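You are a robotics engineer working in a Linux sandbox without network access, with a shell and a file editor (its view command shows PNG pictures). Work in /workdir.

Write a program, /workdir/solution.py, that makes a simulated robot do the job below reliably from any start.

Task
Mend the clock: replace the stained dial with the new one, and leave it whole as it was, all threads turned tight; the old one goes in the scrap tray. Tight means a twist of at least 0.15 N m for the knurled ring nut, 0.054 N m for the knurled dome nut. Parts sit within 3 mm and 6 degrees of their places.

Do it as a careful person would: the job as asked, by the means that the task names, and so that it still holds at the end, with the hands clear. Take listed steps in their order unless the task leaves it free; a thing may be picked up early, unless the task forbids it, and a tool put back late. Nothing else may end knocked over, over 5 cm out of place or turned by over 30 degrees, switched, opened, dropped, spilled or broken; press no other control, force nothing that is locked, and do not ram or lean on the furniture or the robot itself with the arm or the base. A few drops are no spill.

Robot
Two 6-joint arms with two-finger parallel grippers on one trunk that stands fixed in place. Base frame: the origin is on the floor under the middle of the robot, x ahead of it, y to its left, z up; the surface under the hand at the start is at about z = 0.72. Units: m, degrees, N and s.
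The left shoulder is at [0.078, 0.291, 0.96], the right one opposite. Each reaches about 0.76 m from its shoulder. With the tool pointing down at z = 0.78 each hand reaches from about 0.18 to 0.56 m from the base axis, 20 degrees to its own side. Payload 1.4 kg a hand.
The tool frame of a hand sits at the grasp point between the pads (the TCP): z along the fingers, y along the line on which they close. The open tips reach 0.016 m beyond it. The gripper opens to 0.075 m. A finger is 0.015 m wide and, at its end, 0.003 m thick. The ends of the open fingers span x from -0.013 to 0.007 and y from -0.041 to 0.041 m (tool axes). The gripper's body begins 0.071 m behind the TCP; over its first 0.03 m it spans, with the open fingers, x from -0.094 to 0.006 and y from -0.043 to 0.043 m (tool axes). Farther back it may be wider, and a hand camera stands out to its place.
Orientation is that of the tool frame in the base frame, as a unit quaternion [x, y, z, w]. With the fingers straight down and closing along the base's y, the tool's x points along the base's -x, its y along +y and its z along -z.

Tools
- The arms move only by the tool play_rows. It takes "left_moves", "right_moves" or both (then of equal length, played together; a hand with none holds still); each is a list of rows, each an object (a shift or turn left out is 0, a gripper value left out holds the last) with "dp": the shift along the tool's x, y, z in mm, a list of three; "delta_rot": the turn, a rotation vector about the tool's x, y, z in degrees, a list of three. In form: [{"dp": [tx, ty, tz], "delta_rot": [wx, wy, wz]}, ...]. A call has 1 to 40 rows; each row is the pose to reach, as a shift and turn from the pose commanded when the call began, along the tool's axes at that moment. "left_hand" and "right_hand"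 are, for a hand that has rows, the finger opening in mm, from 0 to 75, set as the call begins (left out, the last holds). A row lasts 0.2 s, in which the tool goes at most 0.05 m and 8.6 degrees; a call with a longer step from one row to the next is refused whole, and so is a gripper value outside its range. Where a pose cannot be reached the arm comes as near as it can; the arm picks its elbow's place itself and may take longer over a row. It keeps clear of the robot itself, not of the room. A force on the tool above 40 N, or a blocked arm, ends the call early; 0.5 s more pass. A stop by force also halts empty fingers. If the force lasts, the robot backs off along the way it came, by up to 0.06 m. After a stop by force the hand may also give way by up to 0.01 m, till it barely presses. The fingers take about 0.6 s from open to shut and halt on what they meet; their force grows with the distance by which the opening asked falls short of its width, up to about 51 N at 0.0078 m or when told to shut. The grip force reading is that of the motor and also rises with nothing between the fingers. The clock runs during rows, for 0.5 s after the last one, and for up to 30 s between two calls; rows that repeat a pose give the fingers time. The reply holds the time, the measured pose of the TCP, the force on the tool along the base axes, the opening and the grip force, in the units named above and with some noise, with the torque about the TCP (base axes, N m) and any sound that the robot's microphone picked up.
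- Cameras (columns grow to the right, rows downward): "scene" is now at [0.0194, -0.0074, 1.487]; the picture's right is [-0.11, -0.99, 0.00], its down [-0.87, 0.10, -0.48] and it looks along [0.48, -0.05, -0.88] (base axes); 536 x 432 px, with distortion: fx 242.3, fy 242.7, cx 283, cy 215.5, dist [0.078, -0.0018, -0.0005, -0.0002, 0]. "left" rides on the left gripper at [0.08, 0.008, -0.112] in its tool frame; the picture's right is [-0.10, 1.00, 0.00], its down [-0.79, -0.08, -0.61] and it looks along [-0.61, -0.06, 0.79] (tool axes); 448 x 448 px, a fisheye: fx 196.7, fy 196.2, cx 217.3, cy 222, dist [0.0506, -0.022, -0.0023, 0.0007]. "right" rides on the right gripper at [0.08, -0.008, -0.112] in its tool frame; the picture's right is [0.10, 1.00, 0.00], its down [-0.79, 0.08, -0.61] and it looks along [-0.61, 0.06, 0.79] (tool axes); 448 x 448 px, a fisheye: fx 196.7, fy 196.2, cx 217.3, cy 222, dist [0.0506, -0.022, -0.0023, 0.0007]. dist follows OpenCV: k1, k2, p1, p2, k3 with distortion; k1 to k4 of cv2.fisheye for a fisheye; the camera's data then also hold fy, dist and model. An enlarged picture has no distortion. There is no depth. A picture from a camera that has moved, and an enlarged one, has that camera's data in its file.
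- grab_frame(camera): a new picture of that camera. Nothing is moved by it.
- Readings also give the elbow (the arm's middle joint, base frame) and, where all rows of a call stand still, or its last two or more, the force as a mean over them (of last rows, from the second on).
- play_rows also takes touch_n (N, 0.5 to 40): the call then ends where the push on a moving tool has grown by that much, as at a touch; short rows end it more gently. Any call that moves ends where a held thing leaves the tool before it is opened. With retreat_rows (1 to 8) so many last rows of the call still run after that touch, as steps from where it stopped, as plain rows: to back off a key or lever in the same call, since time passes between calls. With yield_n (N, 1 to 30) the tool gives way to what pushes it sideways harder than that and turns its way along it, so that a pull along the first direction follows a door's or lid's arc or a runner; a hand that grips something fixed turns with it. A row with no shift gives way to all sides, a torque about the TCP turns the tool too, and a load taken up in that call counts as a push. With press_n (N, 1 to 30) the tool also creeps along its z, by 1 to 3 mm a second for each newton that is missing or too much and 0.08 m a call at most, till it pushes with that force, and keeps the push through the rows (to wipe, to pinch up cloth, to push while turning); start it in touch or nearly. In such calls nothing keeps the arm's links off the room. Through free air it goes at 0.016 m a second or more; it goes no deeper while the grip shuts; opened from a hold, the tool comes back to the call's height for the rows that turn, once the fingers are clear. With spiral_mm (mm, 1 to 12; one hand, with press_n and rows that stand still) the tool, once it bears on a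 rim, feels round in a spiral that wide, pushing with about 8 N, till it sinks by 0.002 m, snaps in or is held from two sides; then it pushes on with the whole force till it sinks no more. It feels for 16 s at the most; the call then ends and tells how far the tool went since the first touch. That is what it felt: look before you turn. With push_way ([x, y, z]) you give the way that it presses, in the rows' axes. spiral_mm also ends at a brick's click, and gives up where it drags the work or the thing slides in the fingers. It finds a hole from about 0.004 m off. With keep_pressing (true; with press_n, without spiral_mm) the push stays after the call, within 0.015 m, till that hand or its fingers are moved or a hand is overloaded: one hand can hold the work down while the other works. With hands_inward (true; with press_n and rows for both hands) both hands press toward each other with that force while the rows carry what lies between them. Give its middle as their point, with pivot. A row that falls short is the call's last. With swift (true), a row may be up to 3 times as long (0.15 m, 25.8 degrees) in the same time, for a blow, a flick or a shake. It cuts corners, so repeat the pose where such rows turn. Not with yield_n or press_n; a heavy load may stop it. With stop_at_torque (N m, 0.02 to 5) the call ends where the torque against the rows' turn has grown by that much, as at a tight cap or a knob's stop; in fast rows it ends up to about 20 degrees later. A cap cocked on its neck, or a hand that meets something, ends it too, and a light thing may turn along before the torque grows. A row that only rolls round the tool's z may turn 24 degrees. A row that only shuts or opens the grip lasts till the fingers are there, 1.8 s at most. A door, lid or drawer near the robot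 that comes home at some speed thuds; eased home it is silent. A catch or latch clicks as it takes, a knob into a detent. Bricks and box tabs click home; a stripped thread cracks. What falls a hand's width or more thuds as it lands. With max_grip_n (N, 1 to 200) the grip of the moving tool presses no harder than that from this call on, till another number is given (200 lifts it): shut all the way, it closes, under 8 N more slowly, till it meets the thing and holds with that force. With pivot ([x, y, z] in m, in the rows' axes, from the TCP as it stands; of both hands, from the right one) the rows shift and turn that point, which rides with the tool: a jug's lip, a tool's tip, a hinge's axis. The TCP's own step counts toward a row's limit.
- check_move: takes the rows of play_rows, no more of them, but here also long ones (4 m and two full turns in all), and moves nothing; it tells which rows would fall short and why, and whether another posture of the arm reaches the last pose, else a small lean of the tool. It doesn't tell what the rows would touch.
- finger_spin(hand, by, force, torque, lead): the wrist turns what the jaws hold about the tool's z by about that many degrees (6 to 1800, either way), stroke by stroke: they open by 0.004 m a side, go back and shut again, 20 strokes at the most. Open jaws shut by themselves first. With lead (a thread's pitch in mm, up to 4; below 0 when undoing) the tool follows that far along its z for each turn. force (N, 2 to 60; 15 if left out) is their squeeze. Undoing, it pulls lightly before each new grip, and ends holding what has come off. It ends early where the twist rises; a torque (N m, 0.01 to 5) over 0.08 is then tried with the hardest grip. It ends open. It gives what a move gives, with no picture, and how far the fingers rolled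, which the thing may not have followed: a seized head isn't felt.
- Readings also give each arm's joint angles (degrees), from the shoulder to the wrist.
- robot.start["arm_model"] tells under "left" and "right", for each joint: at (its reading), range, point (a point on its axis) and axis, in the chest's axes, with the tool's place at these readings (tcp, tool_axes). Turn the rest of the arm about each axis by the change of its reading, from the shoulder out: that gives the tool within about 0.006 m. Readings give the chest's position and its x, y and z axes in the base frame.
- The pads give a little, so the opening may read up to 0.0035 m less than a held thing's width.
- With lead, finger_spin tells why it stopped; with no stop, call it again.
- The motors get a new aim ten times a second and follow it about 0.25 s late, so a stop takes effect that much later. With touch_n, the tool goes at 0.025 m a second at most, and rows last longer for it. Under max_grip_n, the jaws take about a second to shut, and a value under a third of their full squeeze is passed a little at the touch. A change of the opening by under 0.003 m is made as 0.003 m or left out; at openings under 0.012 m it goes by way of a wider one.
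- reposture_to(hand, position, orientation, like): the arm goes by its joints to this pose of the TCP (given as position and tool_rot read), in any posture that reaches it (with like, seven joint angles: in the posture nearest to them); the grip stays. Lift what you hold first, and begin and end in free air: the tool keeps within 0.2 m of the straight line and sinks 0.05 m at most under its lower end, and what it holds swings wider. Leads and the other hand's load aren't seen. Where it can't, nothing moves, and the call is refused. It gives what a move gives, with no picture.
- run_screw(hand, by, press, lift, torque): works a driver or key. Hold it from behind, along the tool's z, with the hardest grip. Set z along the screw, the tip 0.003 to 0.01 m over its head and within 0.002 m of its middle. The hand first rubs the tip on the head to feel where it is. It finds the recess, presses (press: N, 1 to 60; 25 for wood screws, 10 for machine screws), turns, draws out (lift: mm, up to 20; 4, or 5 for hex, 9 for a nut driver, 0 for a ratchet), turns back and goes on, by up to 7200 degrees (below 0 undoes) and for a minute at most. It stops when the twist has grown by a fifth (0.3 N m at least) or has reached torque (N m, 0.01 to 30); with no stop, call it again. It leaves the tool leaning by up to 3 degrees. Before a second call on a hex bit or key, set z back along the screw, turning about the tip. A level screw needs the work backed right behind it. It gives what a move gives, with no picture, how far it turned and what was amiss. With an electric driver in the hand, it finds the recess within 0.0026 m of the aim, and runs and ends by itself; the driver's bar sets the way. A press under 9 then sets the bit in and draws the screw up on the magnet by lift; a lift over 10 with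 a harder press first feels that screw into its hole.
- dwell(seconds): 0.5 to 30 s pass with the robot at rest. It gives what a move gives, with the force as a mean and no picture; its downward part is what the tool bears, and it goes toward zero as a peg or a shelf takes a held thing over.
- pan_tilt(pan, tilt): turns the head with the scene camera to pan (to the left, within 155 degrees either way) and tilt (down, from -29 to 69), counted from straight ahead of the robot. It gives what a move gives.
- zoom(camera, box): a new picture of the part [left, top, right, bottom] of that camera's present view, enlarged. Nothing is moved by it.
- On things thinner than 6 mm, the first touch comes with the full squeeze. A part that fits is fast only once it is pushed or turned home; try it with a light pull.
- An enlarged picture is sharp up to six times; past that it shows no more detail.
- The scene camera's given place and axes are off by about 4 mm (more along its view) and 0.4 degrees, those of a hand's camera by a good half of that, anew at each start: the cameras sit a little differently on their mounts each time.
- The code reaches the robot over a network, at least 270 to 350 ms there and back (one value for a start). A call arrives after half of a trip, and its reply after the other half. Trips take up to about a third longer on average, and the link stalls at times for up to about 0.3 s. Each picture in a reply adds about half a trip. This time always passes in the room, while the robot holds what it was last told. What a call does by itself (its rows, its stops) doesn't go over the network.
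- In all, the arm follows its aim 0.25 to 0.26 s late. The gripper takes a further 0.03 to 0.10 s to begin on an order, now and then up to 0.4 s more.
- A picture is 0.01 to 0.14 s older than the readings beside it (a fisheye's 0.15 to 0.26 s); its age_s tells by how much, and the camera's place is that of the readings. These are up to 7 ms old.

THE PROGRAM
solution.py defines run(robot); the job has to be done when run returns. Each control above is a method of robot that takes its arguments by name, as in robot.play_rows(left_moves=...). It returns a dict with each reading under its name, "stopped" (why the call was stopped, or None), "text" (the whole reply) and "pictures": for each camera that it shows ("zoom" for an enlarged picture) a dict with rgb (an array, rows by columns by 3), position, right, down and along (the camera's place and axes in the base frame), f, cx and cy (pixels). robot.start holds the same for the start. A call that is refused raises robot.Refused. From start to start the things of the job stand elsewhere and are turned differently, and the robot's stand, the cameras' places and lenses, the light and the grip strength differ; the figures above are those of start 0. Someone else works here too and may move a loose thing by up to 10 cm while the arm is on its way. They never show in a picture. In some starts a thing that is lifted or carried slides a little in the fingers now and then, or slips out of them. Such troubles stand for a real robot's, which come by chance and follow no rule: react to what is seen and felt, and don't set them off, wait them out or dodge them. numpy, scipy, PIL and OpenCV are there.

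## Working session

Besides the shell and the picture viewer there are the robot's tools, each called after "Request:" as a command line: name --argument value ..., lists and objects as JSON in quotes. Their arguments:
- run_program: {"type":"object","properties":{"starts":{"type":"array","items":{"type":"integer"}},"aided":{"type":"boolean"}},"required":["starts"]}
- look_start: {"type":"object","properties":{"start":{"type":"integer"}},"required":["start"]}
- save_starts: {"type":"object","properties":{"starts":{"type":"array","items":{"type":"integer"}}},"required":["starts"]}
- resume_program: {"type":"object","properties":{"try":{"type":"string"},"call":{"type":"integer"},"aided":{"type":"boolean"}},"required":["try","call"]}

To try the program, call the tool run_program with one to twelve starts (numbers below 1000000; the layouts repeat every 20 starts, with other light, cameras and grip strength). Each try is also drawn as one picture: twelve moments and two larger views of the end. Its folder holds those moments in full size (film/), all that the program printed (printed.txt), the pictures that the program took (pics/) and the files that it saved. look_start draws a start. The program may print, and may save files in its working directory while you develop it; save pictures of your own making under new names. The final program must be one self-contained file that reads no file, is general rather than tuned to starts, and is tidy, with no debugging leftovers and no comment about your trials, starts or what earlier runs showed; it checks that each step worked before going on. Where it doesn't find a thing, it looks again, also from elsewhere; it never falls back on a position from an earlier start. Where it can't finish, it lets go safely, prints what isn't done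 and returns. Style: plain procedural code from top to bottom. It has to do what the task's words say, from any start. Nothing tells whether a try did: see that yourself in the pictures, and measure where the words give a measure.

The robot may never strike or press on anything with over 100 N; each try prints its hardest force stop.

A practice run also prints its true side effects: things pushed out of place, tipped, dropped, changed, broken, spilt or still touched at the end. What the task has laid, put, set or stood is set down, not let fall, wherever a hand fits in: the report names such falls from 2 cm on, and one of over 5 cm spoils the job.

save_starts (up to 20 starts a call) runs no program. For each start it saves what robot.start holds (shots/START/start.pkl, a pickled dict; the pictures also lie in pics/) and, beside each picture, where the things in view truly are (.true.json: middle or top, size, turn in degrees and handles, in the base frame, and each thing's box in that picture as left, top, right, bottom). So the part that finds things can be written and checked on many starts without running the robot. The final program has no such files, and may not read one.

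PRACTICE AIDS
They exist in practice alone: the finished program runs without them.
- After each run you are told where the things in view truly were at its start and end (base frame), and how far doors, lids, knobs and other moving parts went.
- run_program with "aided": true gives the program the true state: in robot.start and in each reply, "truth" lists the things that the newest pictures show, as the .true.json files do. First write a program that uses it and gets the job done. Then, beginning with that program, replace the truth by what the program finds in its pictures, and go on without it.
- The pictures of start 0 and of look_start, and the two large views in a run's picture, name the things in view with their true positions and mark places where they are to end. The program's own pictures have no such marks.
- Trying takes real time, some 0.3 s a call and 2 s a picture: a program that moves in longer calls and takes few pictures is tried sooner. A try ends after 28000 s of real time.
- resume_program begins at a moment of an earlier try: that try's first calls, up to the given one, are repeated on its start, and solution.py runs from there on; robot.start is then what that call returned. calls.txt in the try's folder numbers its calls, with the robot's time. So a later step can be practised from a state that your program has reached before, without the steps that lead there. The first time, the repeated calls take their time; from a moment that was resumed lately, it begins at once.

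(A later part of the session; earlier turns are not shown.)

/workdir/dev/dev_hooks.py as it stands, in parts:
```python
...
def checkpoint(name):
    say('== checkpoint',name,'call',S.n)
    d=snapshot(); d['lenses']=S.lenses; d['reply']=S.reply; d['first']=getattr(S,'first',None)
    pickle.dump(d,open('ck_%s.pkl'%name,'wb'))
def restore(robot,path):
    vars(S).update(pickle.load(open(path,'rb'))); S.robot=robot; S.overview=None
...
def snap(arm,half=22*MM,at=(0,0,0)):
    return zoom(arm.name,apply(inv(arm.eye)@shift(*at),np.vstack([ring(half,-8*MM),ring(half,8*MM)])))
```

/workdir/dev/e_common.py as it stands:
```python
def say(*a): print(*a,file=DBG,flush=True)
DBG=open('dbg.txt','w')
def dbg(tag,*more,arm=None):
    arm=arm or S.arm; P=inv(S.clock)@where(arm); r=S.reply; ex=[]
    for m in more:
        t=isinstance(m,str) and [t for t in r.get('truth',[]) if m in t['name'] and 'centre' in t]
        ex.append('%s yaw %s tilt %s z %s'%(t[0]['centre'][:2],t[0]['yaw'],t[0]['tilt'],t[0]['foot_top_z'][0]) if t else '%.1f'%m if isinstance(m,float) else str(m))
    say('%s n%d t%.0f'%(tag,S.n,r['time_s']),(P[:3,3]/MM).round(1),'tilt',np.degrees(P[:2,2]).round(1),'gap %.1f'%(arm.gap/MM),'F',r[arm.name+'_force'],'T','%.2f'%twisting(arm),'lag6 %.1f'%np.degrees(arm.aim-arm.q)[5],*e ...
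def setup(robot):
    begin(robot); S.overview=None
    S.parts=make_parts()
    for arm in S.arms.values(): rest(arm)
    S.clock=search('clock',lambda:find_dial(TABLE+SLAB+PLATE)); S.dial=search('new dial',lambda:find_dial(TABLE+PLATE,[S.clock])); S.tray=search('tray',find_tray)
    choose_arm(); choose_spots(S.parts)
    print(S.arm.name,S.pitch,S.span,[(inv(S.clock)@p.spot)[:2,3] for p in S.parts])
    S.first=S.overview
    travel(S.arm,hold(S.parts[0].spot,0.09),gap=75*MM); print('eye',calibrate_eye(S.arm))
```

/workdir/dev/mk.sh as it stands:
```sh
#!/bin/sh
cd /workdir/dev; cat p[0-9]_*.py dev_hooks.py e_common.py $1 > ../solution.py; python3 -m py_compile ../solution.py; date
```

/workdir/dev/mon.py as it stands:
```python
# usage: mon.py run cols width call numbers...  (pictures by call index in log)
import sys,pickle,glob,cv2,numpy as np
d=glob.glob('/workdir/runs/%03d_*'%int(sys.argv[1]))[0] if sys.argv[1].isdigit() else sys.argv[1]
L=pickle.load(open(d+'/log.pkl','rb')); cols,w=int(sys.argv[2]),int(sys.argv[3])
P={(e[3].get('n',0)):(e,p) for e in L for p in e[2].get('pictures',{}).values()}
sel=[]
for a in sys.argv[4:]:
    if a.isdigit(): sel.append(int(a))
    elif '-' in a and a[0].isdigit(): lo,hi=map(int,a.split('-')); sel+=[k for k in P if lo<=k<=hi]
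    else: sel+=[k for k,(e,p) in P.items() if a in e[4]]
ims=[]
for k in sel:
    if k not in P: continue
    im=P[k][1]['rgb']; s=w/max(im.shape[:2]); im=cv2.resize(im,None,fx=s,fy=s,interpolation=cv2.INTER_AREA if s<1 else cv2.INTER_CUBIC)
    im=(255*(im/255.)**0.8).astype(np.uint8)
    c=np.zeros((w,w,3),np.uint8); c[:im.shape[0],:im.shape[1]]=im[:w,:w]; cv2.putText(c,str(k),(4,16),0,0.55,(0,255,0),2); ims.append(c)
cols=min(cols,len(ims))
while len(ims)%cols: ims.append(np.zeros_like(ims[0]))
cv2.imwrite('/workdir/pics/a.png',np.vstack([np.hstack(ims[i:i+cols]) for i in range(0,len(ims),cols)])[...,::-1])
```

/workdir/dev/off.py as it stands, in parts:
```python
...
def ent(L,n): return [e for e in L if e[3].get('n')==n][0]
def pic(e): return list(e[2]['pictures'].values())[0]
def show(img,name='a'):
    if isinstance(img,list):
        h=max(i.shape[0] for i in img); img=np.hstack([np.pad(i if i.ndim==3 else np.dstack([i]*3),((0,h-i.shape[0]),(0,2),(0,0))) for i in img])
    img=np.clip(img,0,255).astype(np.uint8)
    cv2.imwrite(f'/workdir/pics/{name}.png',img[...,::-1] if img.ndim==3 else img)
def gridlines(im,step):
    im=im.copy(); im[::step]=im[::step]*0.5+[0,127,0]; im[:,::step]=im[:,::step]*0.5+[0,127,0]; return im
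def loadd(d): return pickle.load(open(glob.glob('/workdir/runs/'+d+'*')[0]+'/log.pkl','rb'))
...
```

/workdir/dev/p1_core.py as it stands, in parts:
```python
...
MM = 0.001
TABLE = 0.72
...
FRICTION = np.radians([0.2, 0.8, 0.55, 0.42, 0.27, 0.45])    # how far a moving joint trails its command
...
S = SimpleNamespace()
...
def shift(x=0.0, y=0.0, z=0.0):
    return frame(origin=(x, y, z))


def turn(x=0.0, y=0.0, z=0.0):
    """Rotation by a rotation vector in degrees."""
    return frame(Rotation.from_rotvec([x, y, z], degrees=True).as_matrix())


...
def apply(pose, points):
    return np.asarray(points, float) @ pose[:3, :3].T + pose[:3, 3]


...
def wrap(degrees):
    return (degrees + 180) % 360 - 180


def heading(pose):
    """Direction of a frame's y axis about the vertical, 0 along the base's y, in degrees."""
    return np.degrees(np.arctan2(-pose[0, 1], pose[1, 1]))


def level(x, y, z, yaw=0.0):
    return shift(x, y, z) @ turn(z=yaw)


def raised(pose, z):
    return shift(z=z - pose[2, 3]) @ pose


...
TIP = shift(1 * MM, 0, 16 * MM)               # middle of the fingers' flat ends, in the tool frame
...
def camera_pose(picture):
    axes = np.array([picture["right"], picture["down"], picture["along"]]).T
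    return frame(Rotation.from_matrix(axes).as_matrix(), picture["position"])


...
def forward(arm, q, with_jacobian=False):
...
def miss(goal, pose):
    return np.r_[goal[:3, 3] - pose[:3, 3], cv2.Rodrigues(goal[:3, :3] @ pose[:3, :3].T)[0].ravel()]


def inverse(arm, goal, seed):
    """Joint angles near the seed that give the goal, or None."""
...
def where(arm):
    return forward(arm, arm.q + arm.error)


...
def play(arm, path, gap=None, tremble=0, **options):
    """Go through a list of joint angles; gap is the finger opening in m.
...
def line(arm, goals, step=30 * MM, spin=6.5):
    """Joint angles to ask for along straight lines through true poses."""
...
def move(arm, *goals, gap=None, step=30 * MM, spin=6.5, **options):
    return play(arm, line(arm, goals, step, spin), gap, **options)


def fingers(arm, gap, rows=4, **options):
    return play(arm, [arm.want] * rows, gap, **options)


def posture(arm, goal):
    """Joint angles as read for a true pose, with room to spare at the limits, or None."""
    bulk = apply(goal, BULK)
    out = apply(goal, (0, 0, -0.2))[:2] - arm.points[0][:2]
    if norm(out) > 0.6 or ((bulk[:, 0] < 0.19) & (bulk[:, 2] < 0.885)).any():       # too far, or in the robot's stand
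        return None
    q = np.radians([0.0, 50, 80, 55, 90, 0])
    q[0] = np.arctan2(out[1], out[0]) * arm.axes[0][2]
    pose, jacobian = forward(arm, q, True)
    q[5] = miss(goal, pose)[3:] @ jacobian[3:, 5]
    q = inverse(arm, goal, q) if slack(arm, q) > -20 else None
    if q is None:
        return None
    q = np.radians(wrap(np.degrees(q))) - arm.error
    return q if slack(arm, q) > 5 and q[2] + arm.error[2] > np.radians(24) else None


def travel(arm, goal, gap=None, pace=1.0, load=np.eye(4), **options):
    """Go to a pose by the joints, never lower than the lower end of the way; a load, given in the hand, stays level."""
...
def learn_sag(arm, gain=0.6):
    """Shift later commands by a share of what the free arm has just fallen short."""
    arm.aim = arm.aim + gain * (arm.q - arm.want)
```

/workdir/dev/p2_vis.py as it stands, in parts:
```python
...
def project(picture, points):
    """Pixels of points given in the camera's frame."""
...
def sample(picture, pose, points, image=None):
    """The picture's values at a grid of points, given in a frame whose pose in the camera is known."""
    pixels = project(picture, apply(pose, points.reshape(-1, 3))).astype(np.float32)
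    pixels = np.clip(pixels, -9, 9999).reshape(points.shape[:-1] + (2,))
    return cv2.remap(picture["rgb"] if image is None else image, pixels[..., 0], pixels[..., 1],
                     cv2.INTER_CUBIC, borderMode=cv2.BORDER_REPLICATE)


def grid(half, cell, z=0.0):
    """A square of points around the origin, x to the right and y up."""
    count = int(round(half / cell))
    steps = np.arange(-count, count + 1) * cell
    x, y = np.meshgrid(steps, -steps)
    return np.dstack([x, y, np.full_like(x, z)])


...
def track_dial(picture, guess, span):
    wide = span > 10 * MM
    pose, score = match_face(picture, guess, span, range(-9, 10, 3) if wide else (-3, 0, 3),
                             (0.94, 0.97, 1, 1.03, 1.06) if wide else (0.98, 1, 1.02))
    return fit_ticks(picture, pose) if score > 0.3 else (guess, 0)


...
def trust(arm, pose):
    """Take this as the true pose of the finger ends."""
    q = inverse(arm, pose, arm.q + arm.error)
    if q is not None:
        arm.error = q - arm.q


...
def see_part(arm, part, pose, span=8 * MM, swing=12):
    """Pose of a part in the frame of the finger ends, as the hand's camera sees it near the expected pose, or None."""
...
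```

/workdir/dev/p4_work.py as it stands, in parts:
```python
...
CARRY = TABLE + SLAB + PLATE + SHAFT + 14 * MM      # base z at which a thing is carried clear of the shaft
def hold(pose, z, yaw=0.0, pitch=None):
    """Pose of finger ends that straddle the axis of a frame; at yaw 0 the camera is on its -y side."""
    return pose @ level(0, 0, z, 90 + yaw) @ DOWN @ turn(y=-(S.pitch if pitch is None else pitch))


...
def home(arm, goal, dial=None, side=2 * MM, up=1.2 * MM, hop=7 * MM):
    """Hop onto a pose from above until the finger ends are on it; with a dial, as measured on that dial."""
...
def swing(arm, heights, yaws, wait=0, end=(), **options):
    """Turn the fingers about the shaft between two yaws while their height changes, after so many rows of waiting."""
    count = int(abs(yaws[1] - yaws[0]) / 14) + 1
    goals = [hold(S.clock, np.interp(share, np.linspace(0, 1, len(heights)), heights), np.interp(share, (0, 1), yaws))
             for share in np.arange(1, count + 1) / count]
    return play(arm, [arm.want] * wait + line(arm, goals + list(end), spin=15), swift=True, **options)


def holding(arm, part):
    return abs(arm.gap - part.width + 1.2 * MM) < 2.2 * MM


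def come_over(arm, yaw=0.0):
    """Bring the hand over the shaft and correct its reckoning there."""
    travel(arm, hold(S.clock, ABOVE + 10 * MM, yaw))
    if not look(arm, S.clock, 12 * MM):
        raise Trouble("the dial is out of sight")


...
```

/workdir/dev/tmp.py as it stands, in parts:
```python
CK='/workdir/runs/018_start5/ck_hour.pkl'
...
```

```bash
cd /workdir; python3 - <<'EOF'
import sys; sys.path.insert(0,'/workdir/dev')
from off import *
for d,hand,ns in (('019_start5','left',(83,84,85,86)),('019_start5','right',(97,98,101)),('018_start14','right',(86,87,90,96)),('018_start5','right',(80,83,85))):
    L=loadd(d)
    for n in ns:
        e=ent(L,n); r=e[2]; a=e[3]['arms'][hand]
        origin=forward(a,a.aim)@inv(TIP); row=e[1][hand+'_moves'][-1]
        goal=origin@shift(*np.array(row['dp'])*MM)@turn(*row['delta_rot'])@TIP
        aim=inverse(a,goal,a.q)
        pose,J=forward(a,a.q,True); tcp=(pose@inv(TIP))[:3,3]
        F=np.array(r[hand+'_force']); T=np.array(r[hand+'_torque'])+np.cross(tcp-pose[:3,3],F)
        tau=J.T@np.r_[F,T]
        print(d,n,'lag',np.degrees(a.q-aim),'tau',tau,'k',(tau/(a.q-aim)).round(0))
EOF
```

```text
019_start5 83 lag [-0.1  -1.05  0.23  0.73 -0.34  0.28] tau [ 0.28 -0.03  0.97  0.51 -0.3   0.  ] k [-168.    1.  240.   40.   51.    1.]
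019_start5 84 lag [-0.09 -1.53  0.11  0.35 -0.98  0.4 ] tau [ 0.01 -0.37  0.21  0.16 -0.27  0.04] k [ -8.  14. 109.  27.  16.   6.]
019_start5 85 lag [-0.11 -1.63 -0.57 -0.06 -1.85  0.52] tau [ 0.32 -1.21 -0.07  0.06 -0.6   0.12] k [-167.   43.    7.  -57.   18.   13.]
019_start5 86 lag [-0.23 -2.12 -0.61 -0.66 -3.07  0.68] tau [ 0.07 -1.48 -0.    0.08 -0.68  0.09] k [-17.  40.   0.  -7.  13.   8.]
019_start5 97 lag [ 0.16 -0.82 -0.49  0.48  0.22  0.09] tau [ 0.28 -0.85 -0.6  -0.04 -0.23  0.08] k [ 99.  60.  70.  -4. -62.  50.]
019_start5 98 lag [ 0.3   1.86  1.1  -1.73  0.1   0.  ] tau [ 0.57  2.78  1.81 -0.07 -0.05  0.02] k [110.  86.  94.   2. -26. 884.]
019_start5 101 lag [ 0.26  3.25  1.88 -3.9   0.09 -0.01] tau [ 0.54  4.32  2.36 -0.44  0.09  0.06] k [ 121.   76.   72.    7.   61. -608.]
018_start14 86 lag [-0.12 -0.56 -0.78  0.6   0.42  0.29] tau [ 0.04 -0.04  0.67  0.73  0.    0.  ] k [-17.   4. -49.  70.   1.   1.]
018_start14 87 lag [-0.09  1.86  0.83 -1.38  0.32  0.39] tau [-0.18  3.39  1.9  -0.03  0.18  0.01] k [117. 105. 131.   1.  32.   2.]
018_start14 90 lag [-0.1   3.22  2.28 -4.14  0.38  0.39] tau [-0.04  6.4   4.25  0.68  0.27 -0.11] k [ 25. 114. 107.  -9.  40. -16.]
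018_start14 96 lag [-0.42 -6.9  -2.74  9.95  0.71 -0.39] tau [-1.24 -9.23 -3.39  2.06 -0.24 -0.17] k [168.  77.  71.  12. -19.  25.]
018_start5 80 lag [ 0.11 -0.67 -0.54  0.35  0.06 -0.21] tau [ 0.16 -0.39 -0.12  0.12 -0.08 -0.01] k [ 81.  33.  13.  20. -88.   3.]
018_start5 83 lag [-0.17  3.4   1.88 -4.11  0.02 -0.23] tau [-0.01  3.82  1.62 -0.79  0.2   0.03] k [  4.  64.  49.  11. 560.  -9.]
018_start5 85 lag [-0.24  4.14  2.42 -4.53  0.8  -0.21] tau [ 0.11  4.99  2.61 -0.68  0.28  0.03] k [-26.  69.  62.   9.  20.  -7.]
```

```bash
cd /workdir; python3 - <<'EOF'
import sys; sys.path.insert(0,'/workdir/dev')
from off import *
L=loadd('018_start2'); ims=[]
e=ent(L,230); a=e[3]['arms']['right']; P=pic(e); print(e[0],e[4])
pose,t=track_dial(P,inv(where(a)@a.eye)@e[3]['dial'],8*MM); print(t, inv(pose)[:3,3])
ims.append(gridlines(sample(P,pose@shift(y=-0.01),grid(0.02,0.0001)).astype(np.float32),20))
e=ent(L,199); a=e[3]['arms']['right']; P=pic(e); pose=inv(where(a)@a.eye)@e[3]['clock']; print(inv(pose)[:3,3])
ims.append(gridlines(sample(P,pose@shift(y=-0.005)@shift(z=0.007),grid(0.02,0.0001)).astype(np.float32),20))
e=ent(L,198); a=e[3]['arms']['right']; P=pic(e); pose=inv(where(a)@a.eye)@e[3]['clock']
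ims.append(gridlines(sample(P,pose@shift(z=-0.003),grid(0.1,0.0004)).astype(np.float32),25))
show(ims)
EOF
```

```text
zoom ['take_dial', 'home', 'look', 'see_dial', 'zoom']
48 [ 0.08 -0.05  0.12]
[ 0.01 -0.08  0.18]
```

View /workdir/pics/a.png

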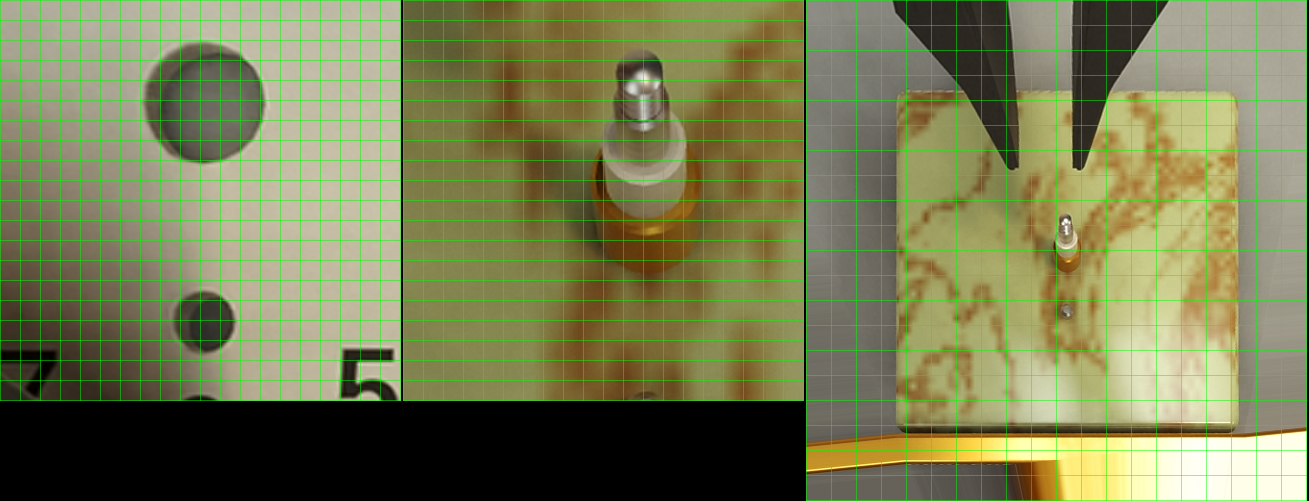

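```bash
cd /workdir; cat > dev/a12.py <<'EOF'
import sys; sys.path.insert(0,'/workdir/dev')
from off import *
def box(x0,x1,y0,y1,z0,z1): return MM*np.array([(x,y,z) for x in (x0,x1) for y in (y0,y1) for z in (z0,z1)])
def draw(P,pose,boxes,s=1.6):
    im=cv2.resize(P['rgb'],None,fx=s,fy=s,interpolation=cv2.INTER_CUBIC).copy()
    for b in boxes:
        px=(project(P,apply(pose,b))+0.5)*s-0.5
        for i in range(8):
            for k in (1,2,4):
                if not i&k: cv2.line(im,tuple(np.round(px[i]*16).astype(int)),tuple(np.round(px[i|k]*16).astype(int)),(0,0,255),1,cv2.LINE_AA,4)
    return im
B=[box(-70,70,-70,70,-33,-3),box(-76,76,-82,-70,-33,7)]
ims=[]
for d,n in (('018_start2',202),('018_start0',210)):
    L=loadd(d); e=ent(L,n); P=pic(e); print(P['rgb'].shape)
    ims.append(draw(P,inv(camera_pose(P))@e[3]['clock'],B))
show(ims)
EOF
python3 dev/a12.py
```

```text
(434, 536, 3)
(434, 536, 3)
```

View /workdir/pics/a.png

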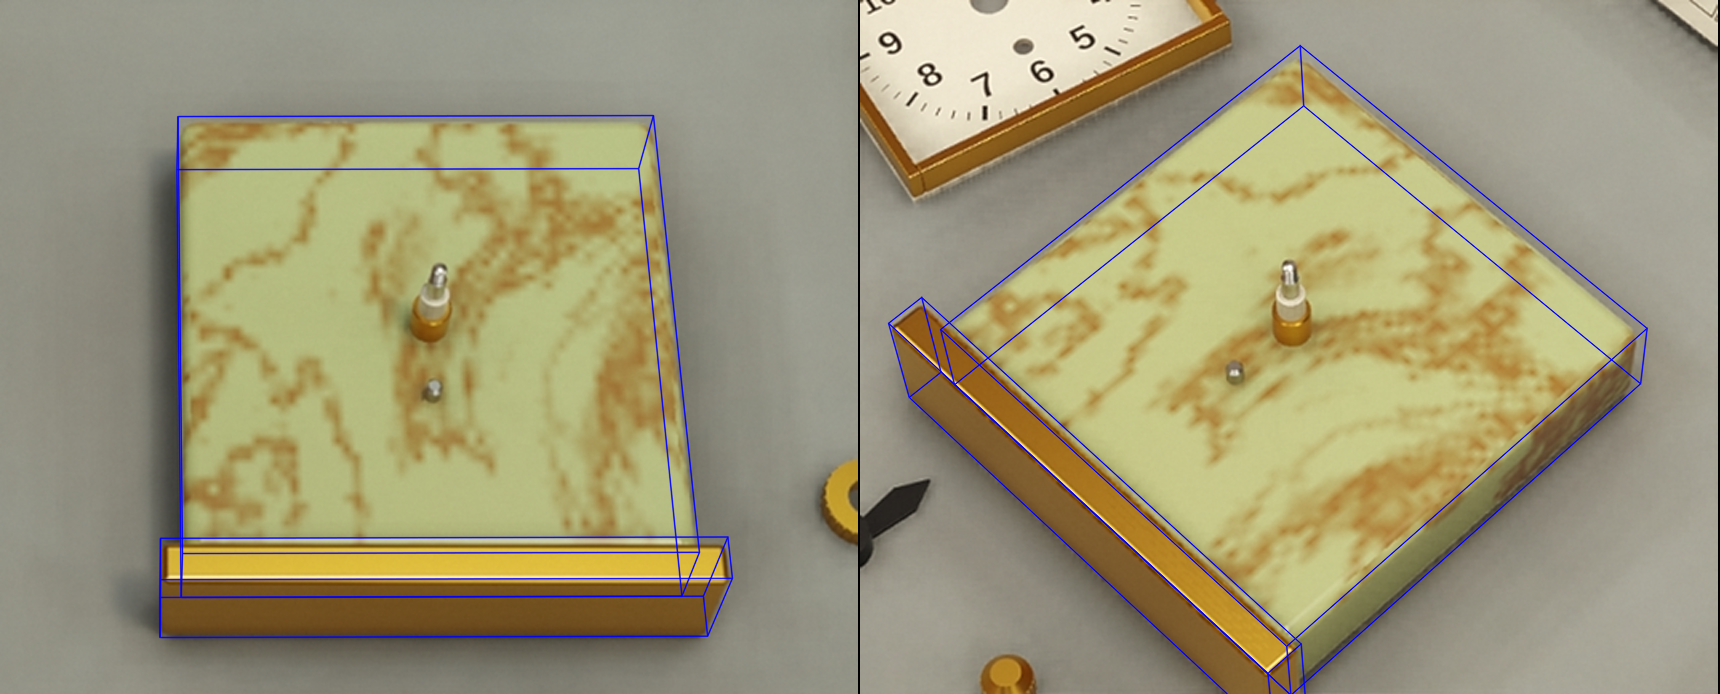

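```bash
cd /workdir/dev; python3 - <<'EOF'
s=open('p1_core.py').read()
s=s.replace('''SHAKE = ''','''STIFFNESS = np.array([80, 80, 80, 10, 10, 10])               # of the joints, N m per radian
SHAKE = ''',1)
s=s.replace('''def posture(arm, goal):''','''def press(arm, newtons):
    """Push straight down from where the hand stands, by leading each joint as far as it gives."""
    give = -newtons * forward(arm, arm.q + arm.error, True)[1][2] / STIFFNESS
    start = arm.want - arm.q
    return play(arm, [arm.q + start + (give - start) * share for share in np.linspace(0, 1, 7)[1:]])


def posture(arm, goal):''')
open('p1_core.py','w').write(s)
EOF
cat > p6_back.py <<'EOF'


# ---------------------------------------------------------------- putting the parts back

def flush():
    """Height of the finger ends' middle when their lower edge rests on something."""
    return 6 * MM * np.sin(np.radians(S.pitch))


def spot_part(arm, part, span, swing):
    """Measure a part that lies on the table again."""
    seen = see_part(arm, part, part.pose, span, swing)
    if seen is not None:
        found = where(arm) @ seen
        part.pose = level(*found[:2, 3], TABLE, heading(found))
    return seen is not None


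def fetch(part):
    """Take a part from the table with the finger ends flush with its underside; gives its pose in the hand, or None."""
    arm = S.arm
    travel(arm, raised(hold(part.pose, 0), CARRY), gap=part.width + 18 * MM)
    move(arm, hold(part.pose, 28 * MM), step=15 * MM)
    if not spot_part(arm, part, 20 * MM, 15):
        return None
    for _ in range(5):
        move(arm, hold(part.pose, 8 * MM), hold(part.pose, -6 * MM), step=4 * MM)
        dbg('landed', part.name)
        trust(arm, raised(where(arm), TABLE + flush()))
        if not spot_part(arm, part, 8 * MM, 6):
            return None
        off = (inv(part.pose) @ where(arm))[:2, 3]
        say('  off', off / MM)
        if abs(off[0]) < 3 * MM and abs(off[1]) < 1.2 * MM:
            break
    move(arm, raised(where(arm), TABLE + flush() - 1 * MM))
    fingers(arm, 0, 6, max_grip_n=40)
    move(arm, hold(part.pose, 20 * MM), step=5 * MM)
    held = see_held(arm, part)
    dbg('fetched', part.name)
    move(arm, raised(hold(part.pose, 0), CARRY))
    part.pose = None
    return held


def see_held(arm, part):
    if not holding(arm, part):
        return None
    return see_part(arm, part, where(arm) @ inv(hold(np.eye(4), flush())), 5 * MM, 9)
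EOF
cat > e16.py <<'EOF'
def descend(arm,part,held,yaw,zs):
    for z in zs:
        move(arm,S.clock@level(0,0,z*MM,yaw)@inv(held),step=2*MM); P=inv(S.clock)@where(arm)@held
        dbg('z%d'%z,part.name,str((P[:3,3]/MM).round(1)))
def main(robot):
    restore(robot,CK); arm=S.arm; first,last=S.span
    part=S.parts[3]; held=fetch(part); say('held',held[:3,3]/MM)
    come_over(arm,last); held=see_held(arm,part); say('held',held[:3,3]/MM)
    home(arm,S.clock@level(0,0,0.035,last)@inv(held),S.clock,side=0.6*MM,up=2*MM)
    descend(arm,part,held,last,(28,20,14,9,5,2)); snap(arm,25*MM)
    z=6*MM; wide=part.width+8*MM
    for stroke in range(16):
        goals=[hold(S.clock,z-3*MM-share*0.6*MM,last+(first-last)*share) for share in np.linspace(0,1,28)[1:]]
        if stroke: fingers(arm,0,5,max_grip_n=30)
        r=play(arm,line(arm,goals,spin=8.4),stop_at_torque=0.08)
        dbg('stroke',stroke,part.name,wrap(heading(inv(S.clock)@where(arm))-90))
        if r['stopped']: break
        z=max(z-0.6*MM,0)
        swing(arm,(z+7*MM,),(first,last),wait=2,end=[hold(S.clock,z+rise*MM,last) for rise in (5,2)],gap=wide)
        learn_sag(arm,0.4)
        home(arm,hold(S.clock,z+2*MM,last),S.clock if stroke%3==0 else None,up=1.5*MM)
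    fingers(arm,wide); move(arm,hold(S.clock,0.012,wrap(heading(inv(S.clock)@where(arm))-90))); travel(arm,hold(S.clock,0.012,0))
    checkpoint('rundown')
    home(arm,hold(S.clock,2*MM,0),S.clock,side=1.2*MM,up=1*MM); fingers(arm,0,6,max_grip_n=200)
    for y in range(-4,-41,-4):
        move(arm,hold(S.clock,2*MM,y),spin=3); dbg('tight',y,part.name)
    fingers(arm,wide); move(arm,hold(S.clock,0.05,-40)); checkpoint('ring_on')
    part=S.parts[2]; held=fetch(part); say('held',held[:3,3]/MM)
    come_over(arm,0); held=see_held(arm,part); say('held',held[:3,3]/MM)
    home(arm,S.clock@level(0,0,0.035,0)@inv(held),S.clock,side=0.6*MM,up=2*MM)
    descend(arm,part,held,0,(28,22,17,14,11,8,5)); snap(arm,25*MM)
    for f in (8,12,16,20,25,30):
        press(arm,f); dbg('press',f,part.name)
    snap(arm,25*MM)
EOF
(echo "CK='/workdir/runs/018_start2/ck_scrap.pkl'"; cat e16.py) > tmp.py; ./mk.sh tmp.py
```

```text
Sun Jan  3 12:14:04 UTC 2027
```

Request:
resume_program --try "018_start2" --call 178 --aided true

```text
start 2: the program ran to its end; ended at 435 s after 18 calls; force stops 0; side effects: clock ring is still touched; picture: runs/020_start2/film.png
truly, at the start (base frame, m): new dial middle [0.442, 0.132, 0.727], turned 98.0 degrees; knurled ring nut middle [0.42, -0.09, 0.757], turned -90.0 degrees; hour hand middle [0.432, -0.09, 0.765], turned -90.0 degrees; minute hand middle [0.439, -0.09, 0.774], turned -90.0 degrees; knurled dome nut middle [0.42, -0.09, 0.784], turned -90.0 degrees; stained dial middle [0.42, -0.09, 0.757], turned -90.0 degrees; scrap tray top [0.49, -0.35, 0.724], turned -90.0 degrees; onyx clock case middle [0.414, -0.09, 0.752], turned -90.0 degrees; scrap tray middle [0.49, -0.35, 0.734], turned -90.0 degrees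; rose attar vial middle [0.41, 0.395, 0.75], turned -78.0 degrees; leaflet middle [0.691, 0.013, 0.853], turned -85.0 degrees; round gem middle [0.42, -0.56, 0.726], turned -90.0 degrees; khus attar vial middle [0.36, 0.475, 0.75], turned -55.0 degrees
truly, at the end (base frame, m): new dial middle [0.442, 0.132, 0.727], turned 98.0 degrees; knurled ring nut middle [0.373, -0.216, 0.794], turned 164.0 degrees; hour hand middle [0.297, -0.066, 0.724], turned -45.0 degrees; minute hand middle [0.299, -0.209, 0.724], turned -135.0 degrees; knurled dome nut middle [0.285, -0.137, 0.726], turned -146.0 degrees; stained dial middle [0.42, -0.09, 0.757], turned -90.0 degrees; scrap tray top [0.49, -0.35, 0.724], turned -90.0 degrees; onyx clock case middle [0.414, -0.09, 0.752], turned -90.0 degrees; scrap tray middle [0.49, -0.35, 0.734], turned -90.0 degrees; khus attar vial middle [0.36, 0.475, 0.75], turned -55.0 degrees; rose attar vial middle [0.41, 0.395, 0.75], turned -78.0 degrees; jasmine attar vial middle [0.49, 0.475, 0.75], turned -110.0 degrees; round gem middle [0.42, -0.56, 0.726], turned -90.0 degrees; attar gift stand middle [0.44, 0.655, 0.732], turned -90.0 degrees; leaflet middle [0.691, 0.013, 0.853], turned -85.0 degrees; drop gem middle [0.348, -0.629, 0.726], turned 60.0 degrees
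EXC TypeError("'NoneType' object is not subscriptable")
```

```bash
cd /workdir; cut -c1-220 runs/020_start2/dbg.txt | head -30; python3 dev/mon.py runs/020_start2 4 300 179-200
```

```text
   see ring nut n181 0.67 [ 0.45 -2.28] -0.0
landed n182 t415 [130.7 -45.4 -34.8] tilt [-0.  -0.8] gap 42.4 F [-0.8, -0.2, 5.3] T 0.00 lag6 0.5 [0.377, -0.215] yaw 165.0 tilt 0 z 0.72
   see ring nut n183 0.70 [1.12 0.58] 0.0
  off [ 0.18 -3.38]
landed n184 t418 [129.7 -39.7 -33.3] tilt [-0.2  0. ] gap 42.2 F [-0.5, 0.8, 4.3] T 0.01 lag6 0.1 [0.377, -0.215] yaw 165.0 tilt 0 z 0.72
   see ring nut n185 0.70 [-0.18  0.13] 0.0
  off [-0.61  2.12]
landed n186 t421 [129.8 -38.7 -32.9] tilt [-0.2  0.2] gap 42.4 F [0.8, 0.8, 5.3] T 0.04 lag6 0.2 [0.377, -0.215] yaw 165.0 tilt 0 z 0.72
   see ring nut n187 0.70 [0.15 0.02] -0.0
  off [-0.64  3.17]
landed n188 t424 [130.3 -38.4 -33. ] tilt [-0.2  0.3] gap 42.2 F [-0.6, -0.4, 5.6] T 0.01 lag6 0.2 [0.377, -0.215] yaw 165.0 tilt 0 z 0.72
   see ring nut n189 0.70 [-0.1  -0.32] 0.0
  off [-0.06  3.75]
landed n190 t427 [130.7 -38.9 -33. ] tilt [-0.2  0.3] gap 42.2 F [0.3, 0.5, 6.4] T 0.00 lag6 0.4 [0.377, -0.215] yaw 165.0 tilt 0 z 0.72
   see ring nut n191 0.70 [0.18 0.31] -0.0
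  off [0.18 2.99]
   see ring nut n195 0.00 [0. 0.] 0.0
fetched n195 t433 [130.4 -36.6 -10.1] tilt [-0.2  0.3] gap 22.2 F [1.2, 0.7, -2.0] T 0.03 lag6 1.1 [0.377, -0.215] yaw 165.0 tilt 0 z 0.738
Traceback (most recent call last):
  File "solution.py", line 1080, in run
    try: main(robot)
         ~~~~^^^^^^^
  File "solution.py", line 1115, in main
    part=S.parts[3]; held=fetch(part); say('held',held[:3,3]/MM)
                                                  ~~~~^^^^^^
TypeError: 'NoneType' object is not subscriptable
```

View /workdir/pics/a.png

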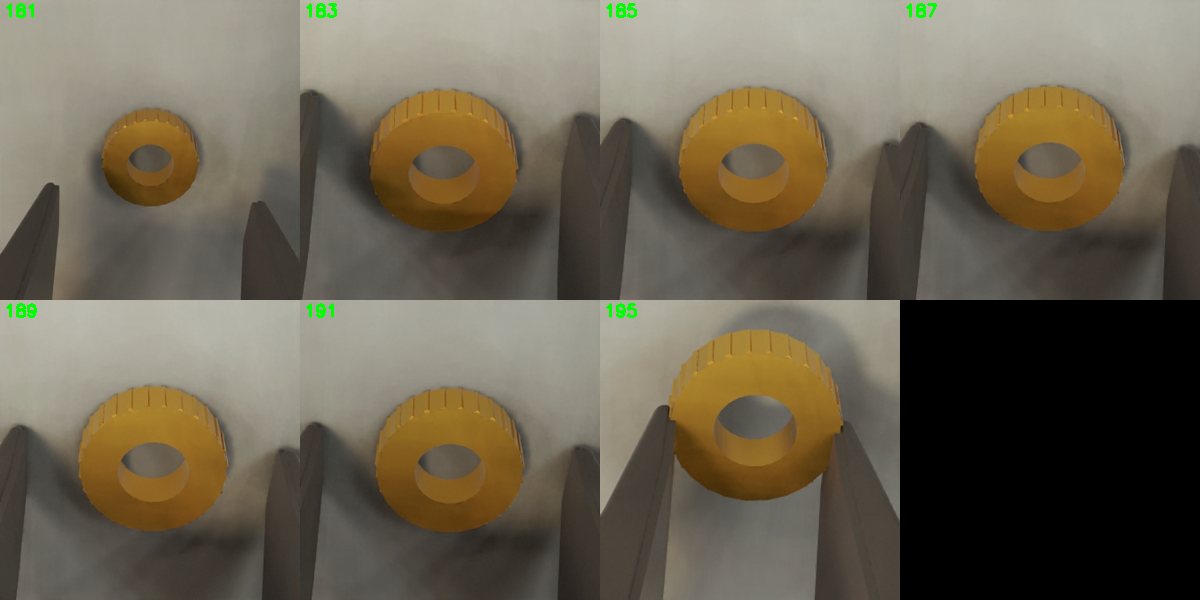

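```bash
cd /workdir/dev; python3 - <<'EOF'
s=open('p6_back.py').read()
a=s.index("    for _ in range(5):\n        move(arm, hold(part.pose, 8"); b=s.index("    fingers(arm, 0, 6, max_grip_n=40)")
s=s[:a]+'''    aim = np.zeros(3)
    for attempt in range(6):
        goal = part.pose @ shift(*aim)
        if attempt:
            home(arm, hold(goal, 4 * MM), side=1 * MM, up=2 * MM)
        move(arm, hold(goal, -3 * MM if attempt else -7 * MM), step=3 * MM)
        dbg('landed', part.name)
        trust(arm, raised(where(arm), TABLE + flush()))
        if not spot_part(arm, part, 8 * MM, 6):
            return None
        off = (inv(part.pose) @ where(arm))[:3, 3] * (1, 1, 0)
        say('  off', off / MM)
        if abs(off[0]) < 2.5 * MM and abs(off[1]) < 1.2 * MM:
            break
        aim -= 0.7 * off * (attempt > 0)
'''+s[b:]
s=s.replace("flush())), 5 * MM, 9)","flush())), 8 * MM, 12)")
open('p6_back.py','w').write(s)
EOF
./mk.sh tmp.py
```

```text
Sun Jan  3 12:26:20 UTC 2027
```

Request:
resume_program --try "018_start2" --call 178 --aided true

```text
start 2: the program ran to its end; ended at 465 s after 33 calls; force stops 0; side effects: clock ring is still touched; picture: runs/021_start2/film.png
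truly, at the start (base frame, m): new dial middle [0.442, 0.132, 0.727], turned 98.0 degrees; knurled ring nut middle [0.42, -0.09, 0.757], turned -90.0 degrees; hour hand middle [0.432, -0.09, 0.765], turned -90.0 degrees; minute hand middle [0.439, -0.09, 0.774], turned -90.0 degrees; knurled dome nut middle [0.42, -0.09, 0.784], turned -90.0 degrees; stained dial middle [0.42, -0.09, 0.757], turned -90.0 degrees; scrap tray top [0.49, -0.35, 0.724], turned -90.0 degrees; onyx clock case middle [0.414, -0.09, 0.752], turned -90.0 degrees; scrap tray middle [0.49, -0.35, 0.734], turned -90.0 degrees; rose attar vial middle [0.41, 0.395, 0.75], turned -78.0 degrees; leaflet middle [0.691, 0.013, 0.853], turned -85.0 degrees; round gem middle [0.42, -0.56, 0.726], turned -90.0 degrees; khus attar vial middle [0.36, 0.475, 0.75], turned -55.0 degrees
truly, at the end (base frame, m): new dial middle [0.442, 0.132, 0.727], turned 98.0 degrees; knurled ring nut middle [0.42, -0.09, 0.762], turned 87.0 degrees; hour hand middle [0.297, -0.066, 0.724], turned -45.0 degrees; minute hand middle [0.299, -0.209, 0.724], turned -135.0 degrees; knurled dome nut middle [0.285, -0.137, 0.726], turned -146.0 degrees; stained dial middle [0.42, -0.09, 0.757], turned -90.0 degrees; onyx clock case middle [0.414, -0.09, 0.752], turned -90.0 degrees; khus attar vial middle [0.36, 0.475, 0.75], turned -55.0 degrees; rose attar vial middle [0.41, 0.395, 0.75], turned -78.0 degrees; scrap tray middle [0.49, -0.35, 0.734], turned -90.0 degrees; leaflet middle [0.691, 0.013, 0.853], turned -85.0 degrees; jasmine attar vial middle [0.49, 0.475, 0.75], turned -110.0 degrees; attar gift stand middle [0.44, 0.655, 0.732], turned -90.0 degrees
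EXC Refused('row 1 steps farther than a row can; nothing moved')
```

```bash
cd /workdir; cut -c1-220 runs/021_start2/dbg.txt | grep -v '   look'
```

```text
   see ring nut n181 0.67 [ 0.45 -2.28] -0.0
landed n182 t416 [129.9 -42.9 -34.6] tilt [-0.1 -0.5] gap 42.4 F [0.8, 0.1, 4.3] T 0.01 lag6 0.6 [0.377, -0.215] yaw 165.0 tilt 0 z 0.72
   see ring nut n183 0.70 [0.91 0.6 ] 0.0
  off [-0.37 -0.96  0.  ]
   see ring nut n186 0.64 [-0.08  0.87] 0.0
fetched n186 t421 [131.5 -40.5 -11.5] tilt [0.1 0.1] gap 22.4 F [-0.3, 0.8, -1.6] T 0.01 lag6 0.3 [0.38, -0.216] yaw 165.0 tilt 1 z 0.739
held [-0.87  0.08 -0.  ]
   see ring nut n190 0.54 [-0.17  0.9 ] 0.0
held [-0.9   0.17  0.  ]
z28 n197 t437 [ 1.9 -2.2 27.8] tilt [ 0.5 -0.4] gap 22.4 F [-0.5, -1.2, 1.5] T 0.05 lag6 -0.1 [0.417, -0.092] yaw -57.0 tilt 1 z 0.78 [ 1.4 -3.  27.8]
z20 n198 t438 [ 1.5 -1.5 20.8] tilt [ 0.4 -0.3] gap 22.4 F [0.7, 0.3, 1.6] T 0.01 lag6 -0.0 [0.418, -0.091] yaw -57.0 tilt 1 z 0.774 [ 1.  -2.3 20.8]
z14 n199 t440 [ 2.  -0.9 14.7] tilt [ 0.5 -0.3] gap 22.4 F [0.1, -0.3, 1.5] T 0.04 lag6 0.0 [0.418, -0.091] yaw -57.0 tilt 0 z 0.768 [ 1.5 -1.7 14.7]
z9 n200 t442 [ 1.3 -1.3  9.8] tilt [ 0.4 -0.3] gap 22.4 F [0.6, 0.3, 1.1] T 0.00 lag6 -0.0 [0.418, -0.091] yaw -57.0 tilt 0 z 0.763 [ 0.8 -2.1  9.8]
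z5 n201 t443 [ 1.5 -1.   7.5] tilt [ 0.5 -0.3] gap 22.4 F [0.5, 0.5, 3.0] T 0.02 lag6 0.0 [0.418, -0.091] yaw -57.0 tilt 0 z 0.761 [ 1.1 -1.8  7.5]
z2 n202 t444 [ 1.5 -1.   7.3] tilt [ 0.5 -0.3] gap 22.4 F [1.1, 0.7, 5.3] T 0.04 lag6 0.0 [0.418, -0.091] yaw -57.0 tilt 0 z 0.761 [ 1.  -1.7  7.3]
stroke n204 t453 [1.3 1.1 5.2] tilt [0.3 0.3] gap 22.4 F [2.1, 0.3, 1.2] T 0.05 lag6 0.6 0 [0.42, -0.09] yaw 87.0 tilt 0 z 0.758 -77.9
Traceback (most recent call last):
  File "solution.py", line 1063, in call
    r=_call(name,**kw)
  File "solution.py", line 157, in call
    reply = getattr(S.robot, name)(**arguments)
Refused: row 1 steps farther than a row can; nothing moved
```

```bash
cd /workdir; cat > dev/tr.py <<'EOF'
# usage: tr.py run lo hi : trace of tip pose vs wanted, per call
import sys; sys.path.insert(0,'/workdir/dev')
from off import *
L=loadd(sys.argv[1]); lo,hi=int(sys.argv[2]),int(sys.argv[3])
for e in L:
    n=e[3].get('n',0)
    if lo<=n<=hi and e[0]=='play_rows':
        h='left' if 'left_moves' in e[1] else 'right'; a=e[3]['arms'][h]; C=e[3]['clock']
        P=inv(C)@where(a); W=inv(C)@forward(a,a.want+a.error)
        print(n,h[0],'/'.join(e[4][-4:-1]),'at',(P[:3,3]/MM).round(1),'want',(W[:3,3]/MM).round(1),'dq',np.degrees(a.q-a.want).round(2),'lean',a.lean.round(1),'F',e[2][h+'_force'])
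EOF
python3 dev/tr.py 021_start2 187 203; grep '   look' runs/021_start2/dbg.txt
```

```text
187 r fetch/move at [130.9 -39.6  47.5] want [130.3 -42.   45. ] dq [-0.1   0.1  -0.85  0.71  0.12 -0.29] lean [-1.  -1.  -1.   1.  -0.4 -0. ] F [0.2, -1.2, -1.7]
188 r come_over/travel at [ 2.4  0.6 58.8] want [ 0. -0. 60.] dq [-0.33  0.19 -0.05  0.22 -0.   -0.64] lean [ 1.   1.  -1.   1.  -0.4 -1. ] F [-0.6, -1.5, 1.6]
191 r home/move at [ 1.7  0.6 34.8] want [ 0.5  0.8 35. ] dq [-0.09  0.17 -0.24  0.53  0.1  -0.72] lean [ 1.   1.   1.  -1.   1.   0.1] F [2.5, 1.1, 1.1]
193 r home/move at [ 0.4  3.3 35. ] want [ 0.5  0.8 35. ] dq [-0.15  0.01  0.03 -0.51  0.1  -0.11] lean [ 1.   1.   1.  -1.   1.   0.8] F [1.3, -0.6, 1.3]
195 r home/move at [ 0.6  1.4 34.2] want [ 0.5  0.8 35. ] dq [ 0.02  0.24 -0.17 -0.04  0.19  0.22] lean [ 1.  1.  1. -1.  1.  1.] F [-1.4, 0.0, 1.9]
197 r descend/move at [ 1.9 -2.2 27.8] want [ 0.5  0.8 28. ] dq [ 0.16 -0.08  0.21  0.45  0.14  0.28] lean [ 0.5  1.   1.  -1.   0.9  0.5] F [-0.5, -1.2, 1.5]
198 r descend/move at [ 1.5 -1.5 20.8] want [ 0.5  0.8 20. ] dq [ 0.14 -0.09 -0.03  0.64  0.13  0.21] lean [ 0.5  1.   1.  -1.   0.9  0.5] F [0.7, 0.3, 1.6]
199 r descend/move at [ 2.  -0.9 14.7] want [ 0.5  0.8 14. ] dq [ 0.06 -0.02 -0.13  0.69  0.2   0.19] lean [ 0.5  1.   1.  -1.   0.9  0.5] F [0.1, -0.3, 1.5]
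200 r descend/move at [ 1.3 -1.3  9.8] want [0.5 0.8 9. ] dq [ 0.17 -0.06 -0.1   0.65  0.18  0.21] lean [ 0.5  1.   1.  -1.   0.9  0.5] F [0.6, 0.3, 1.1]
201 r descend/move at [ 1.5 -1.   7.5] want [0.5 0.8 5. ] dq [ 0.12 -0.25 -0.19  0.94  0.2   0.2 ] lean [ 0.5  1.   1.  -1.   0.9  0.5] F [0.5, 0.5, 3.0]
202 r descend/move at [ 1.5 -1.   7.3] want [0.5 0.8 2. ] dq [ 0.14 -0.59 -0.34  1.41  0.22  0.2 ] lean [ 0.5  1.   1.  -1.   0.9  0.5] F [1.1, 0.7, 5.3]
   look n189 [ 0.63 -0.97  3.94] [ 0.25 -0.19 -0.09]
   look n192 [-0.79  0.05 -0.2 ] [ 0.05  0.03 -0.03]
   look n194 [-0.06 -0.31 -0.4 ] [-0.04 -0.03 -0.01]
   look n196 [ 0.41  0.31 -0.21] [-0.01  0.    0.01]
   look n207 [-1.19 -0.65 -0.75] [0.04 0.   0.17]
   look n209 [0.16 0.18 0.02] [ 0.05  0.01 -0.07]
```

```bash
cd /workdir/dev; sed -i 's/spin=8.4/spin=7/; s/np.linspace(0,1,28)/np.linspace(0,1,33)/' e16.py; (echo "CK='/workdir/runs/018_start2/ck_scrap.pkl'"; cat e16.py) > tmp.py; ./mk.sh tmp.py
```

```text
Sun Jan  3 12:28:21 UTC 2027
```

Request:
resume_program --try "018_start2" --call 178 --aided true

```text
start 2: the program ran to its end; ended at 447 s after 28 calls; force stops 0; side effects: clock ring is still touched; picture: runs/022_start2/film.png
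truly, at the start (base frame, m): new dial middle [0.442, 0.132, 0.727], turned 98.0 degrees; knurled ring nut middle [0.42, -0.09, 0.757], turned -90.0 degrees; hour hand middle [0.432, -0.09, 0.765], turned -90.0 degrees; minute hand middle [0.439, -0.09, 0.774], turned -90.0 degrees; knurled dome nut middle [0.42, -0.09, 0.784], turned -90.0 degrees; stained dial middle [0.42, -0.09, 0.757], turned -90.0 degrees; scrap tray top [0.49, -0.35, 0.724], turned -90.0 degrees; onyx clock case middle [0.414, -0.09, 0.752], turned -90.0 degrees; scrap tray middle [0.49, -0.35, 0.734], turned -90.0 degrees; rose attar vial middle [0.41, 0.395, 0.75], turned -78.0 degrees; leaflet middle [0.691, 0.013, 0.853], turned -85.0 degrees; round gem middle [0.42, -0.56, 0.726], turned -90.0 degrees; khus attar vial middle [0.36, 0.475, 0.75], turned -55.0 degrees
truly, at the end (base frame, m): new dial middle [0.442, 0.132, 0.727], turned 98.0 degrees; knurled ring nut middle [0.419, -0.092, 0.79], turned -57.0 degrees; hour hand middle [0.297, -0.066, 0.724], turned -45.0 degrees; minute hand middle [0.299, -0.209, 0.724], turned -135.0 degrees; knurled dome nut middle [0.285, -0.137, 0.726], turned -146.0 degrees; stained dial middle [0.42, -0.09, 0.757], turned -90.0 degrees; onyx clock case middle [0.414, -0.09, 0.752], turned -90.0 degrees; khus attar vial middle [0.36, 0.475, 0.75], turned -55.0 degrees; rose attar vial middle [0.41, 0.395, 0.75], turned -78.0 degrees; scrap tray middle [0.49, -0.35, 0.734], turned -90.0 degrees; leaflet middle [0.691, 0.013, 0.853], turned -85.0 degrees; jasmine attar vial middle [0.49, 0.475, 0.75], turned -110.0 degrees; attar gift stand middle [0.44, 0.655, 0.732], turned -90.0 degrees
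EXC Trouble('the right hand does not get to its place')
```

```bash
cd /workdir; cut -c1-200 runs/022_start2/dbg.txt | grep -v '   look' | tail -n +14
```

```text
  File "solution.py", line 1121, in main
    home(arm,S.clock@level(0,0,0.035,last)@inv(held),S.clock,side=0.6*MM,up=2*MM)
    ~~~~^^^^^^^^^^^^^^^^^^^^^^^^^^^^^^^^^^^^^^^^^^^^^^^^^^^^^^^^^^^^^^^^^^^^^^^^^
  File "solution.py", line 817, in home
    raise Trouble("the %s hand does not get to its place" % arm.name)
<run_path>.Trouble: the right hand does not get to its place
```

```bash
cd /workdir/dev; cat > e17.py <<'EOF'
def err(arm,goal): return (miss(goal,where(arm))[:3]/MM).round(1)
def main(robot):
    restore(robot,CK); arm=S.arm; rng=np.random.default_rng(0)
    travel(arm,hold(S.clock,0.06))
    for method in ('A1','A2','B'):
      for t in range(5):
        goal=hold(S.clock@shift(*rng.uniform(-5,5,2)*MM),0.045,rng.uniform(-5,5))
        move(arm,shift(z=0.02)@goal); move(arm,goal,step=5*MM); out=[err(arm,goal)]
        for k in range(5 if method!='B' else 3):
            if method=='B':
                if k: learn_sag(arm,0.9)
                play(arm,[arm.want],tremble=8)
            else:
                d=arm.want-arm.q; big=np.abs(d)>np.radians(0.04)
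                lean=np.where(big,np.sign(d),arm.lean)
                arm.aim=arm.aim-d*big*0.9+(lean-arm.lean)*FRICTION*(0.0 if method=='A1' else 0.35)
                arm.lean=lean
                play(arm,[arm.want]*2)
            out.append(err(arm,goal))
        say(method,' '.join('%.1f/%.1f'%(norm(o[:2]),o[2]) for o in out),np.degrees(arm.q-arm.want).round(2))
        for z in (3,6):
            g=shift(z=-z*MM)@goal; move(arm,g,step=1*MM); say('      down',z,err(arm,g))
EOF
(echo "CK='/workdir/runs/018_start2/ck_scrap.pkl'"; cat e17.py) > tmp.py; ./mk.sh tmp.py
```

```text
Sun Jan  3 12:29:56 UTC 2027
```

Request:
resume_program --try "018_start2" --call 178

```text
start 2: the program ran to its end; ended at 604 s after 126 calls; force stops 0; side effects: none; picture: runs/023_start2/film.png
truly, at the start (base frame, m): new dial middle [0.442, 0.132, 0.727], turned 98.0 degrees; knurled ring nut middle [0.42, -0.09, 0.757], turned -90.0 degrees; hour hand middle [0.432, -0.09, 0.765], turned -90.0 degrees; minute hand middle [0.439, -0.09, 0.774], turned -90.0 degrees; knurled dome nut middle [0.42, -0.09, 0.784], turned -90.0 degrees; stained dial middle [0.42, -0.09, 0.757], turned -90.0 degrees; scrap tray top [0.49, -0.35, 0.724], turned -90.0 degrees; onyx clock case middle [0.414, -0.09, 0.752], turned -90.0 degrees; scrap tray middle [0.49, -0.35, 0.734], turned -90.0 degrees; rose attar vial middle [0.41, 0.395, 0.75], turned -78.0 degrees; leaflet middle [0.691, 0.013, 0.853], turned -85.0 degrees; round gem middle [0.42, -0.56, 0.726], turned -90.0 degrees; khus attar vial middle [0.36, 0.475, 0.75], turned -55.0 degrees
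truly, at the end (base frame, m): new dial middle [0.442, 0.132, 0.727], turned 98.0 degrees; knurled ring nut middle [0.377, -0.215, 0.724], turned 165.0 degrees; hour hand middle [0.297, -0.066, 0.724], turned -45.0 degrees; minute hand middle [0.299, -0.209, 0.724], turned -135.0 degrees; knurled dome nut middle [0.285, -0.137, 0.726], turned -146.0 degrees; stained dial middle [0.42, -0.09, 0.757], turned -90.0 degrees; scrap tray top [0.49, -0.35, 0.724], turned -90.0 degrees; onyx clock case middle [0.414, -0.09, 0.752], turned -90.0 degrees; khus attar vial middle [0.36, 0.475, 0.75], turned -55.0 degrees; rose attar vial middle [0.41, 0.395, 0.75], turned -78.0 degrees; leaflet middle [0.691, 0.013, 0.853], turned -85.0 degrees; scrap tray middle [0.49, -0.35, 0.734], turned -90.0 degrees; jasmine attar vial middle [0.49, 0.475, 0.75], turned -110.0 degrees; attar gift stand middle [0.44, 0.655, 0.732], turned -90.0 degrees
```

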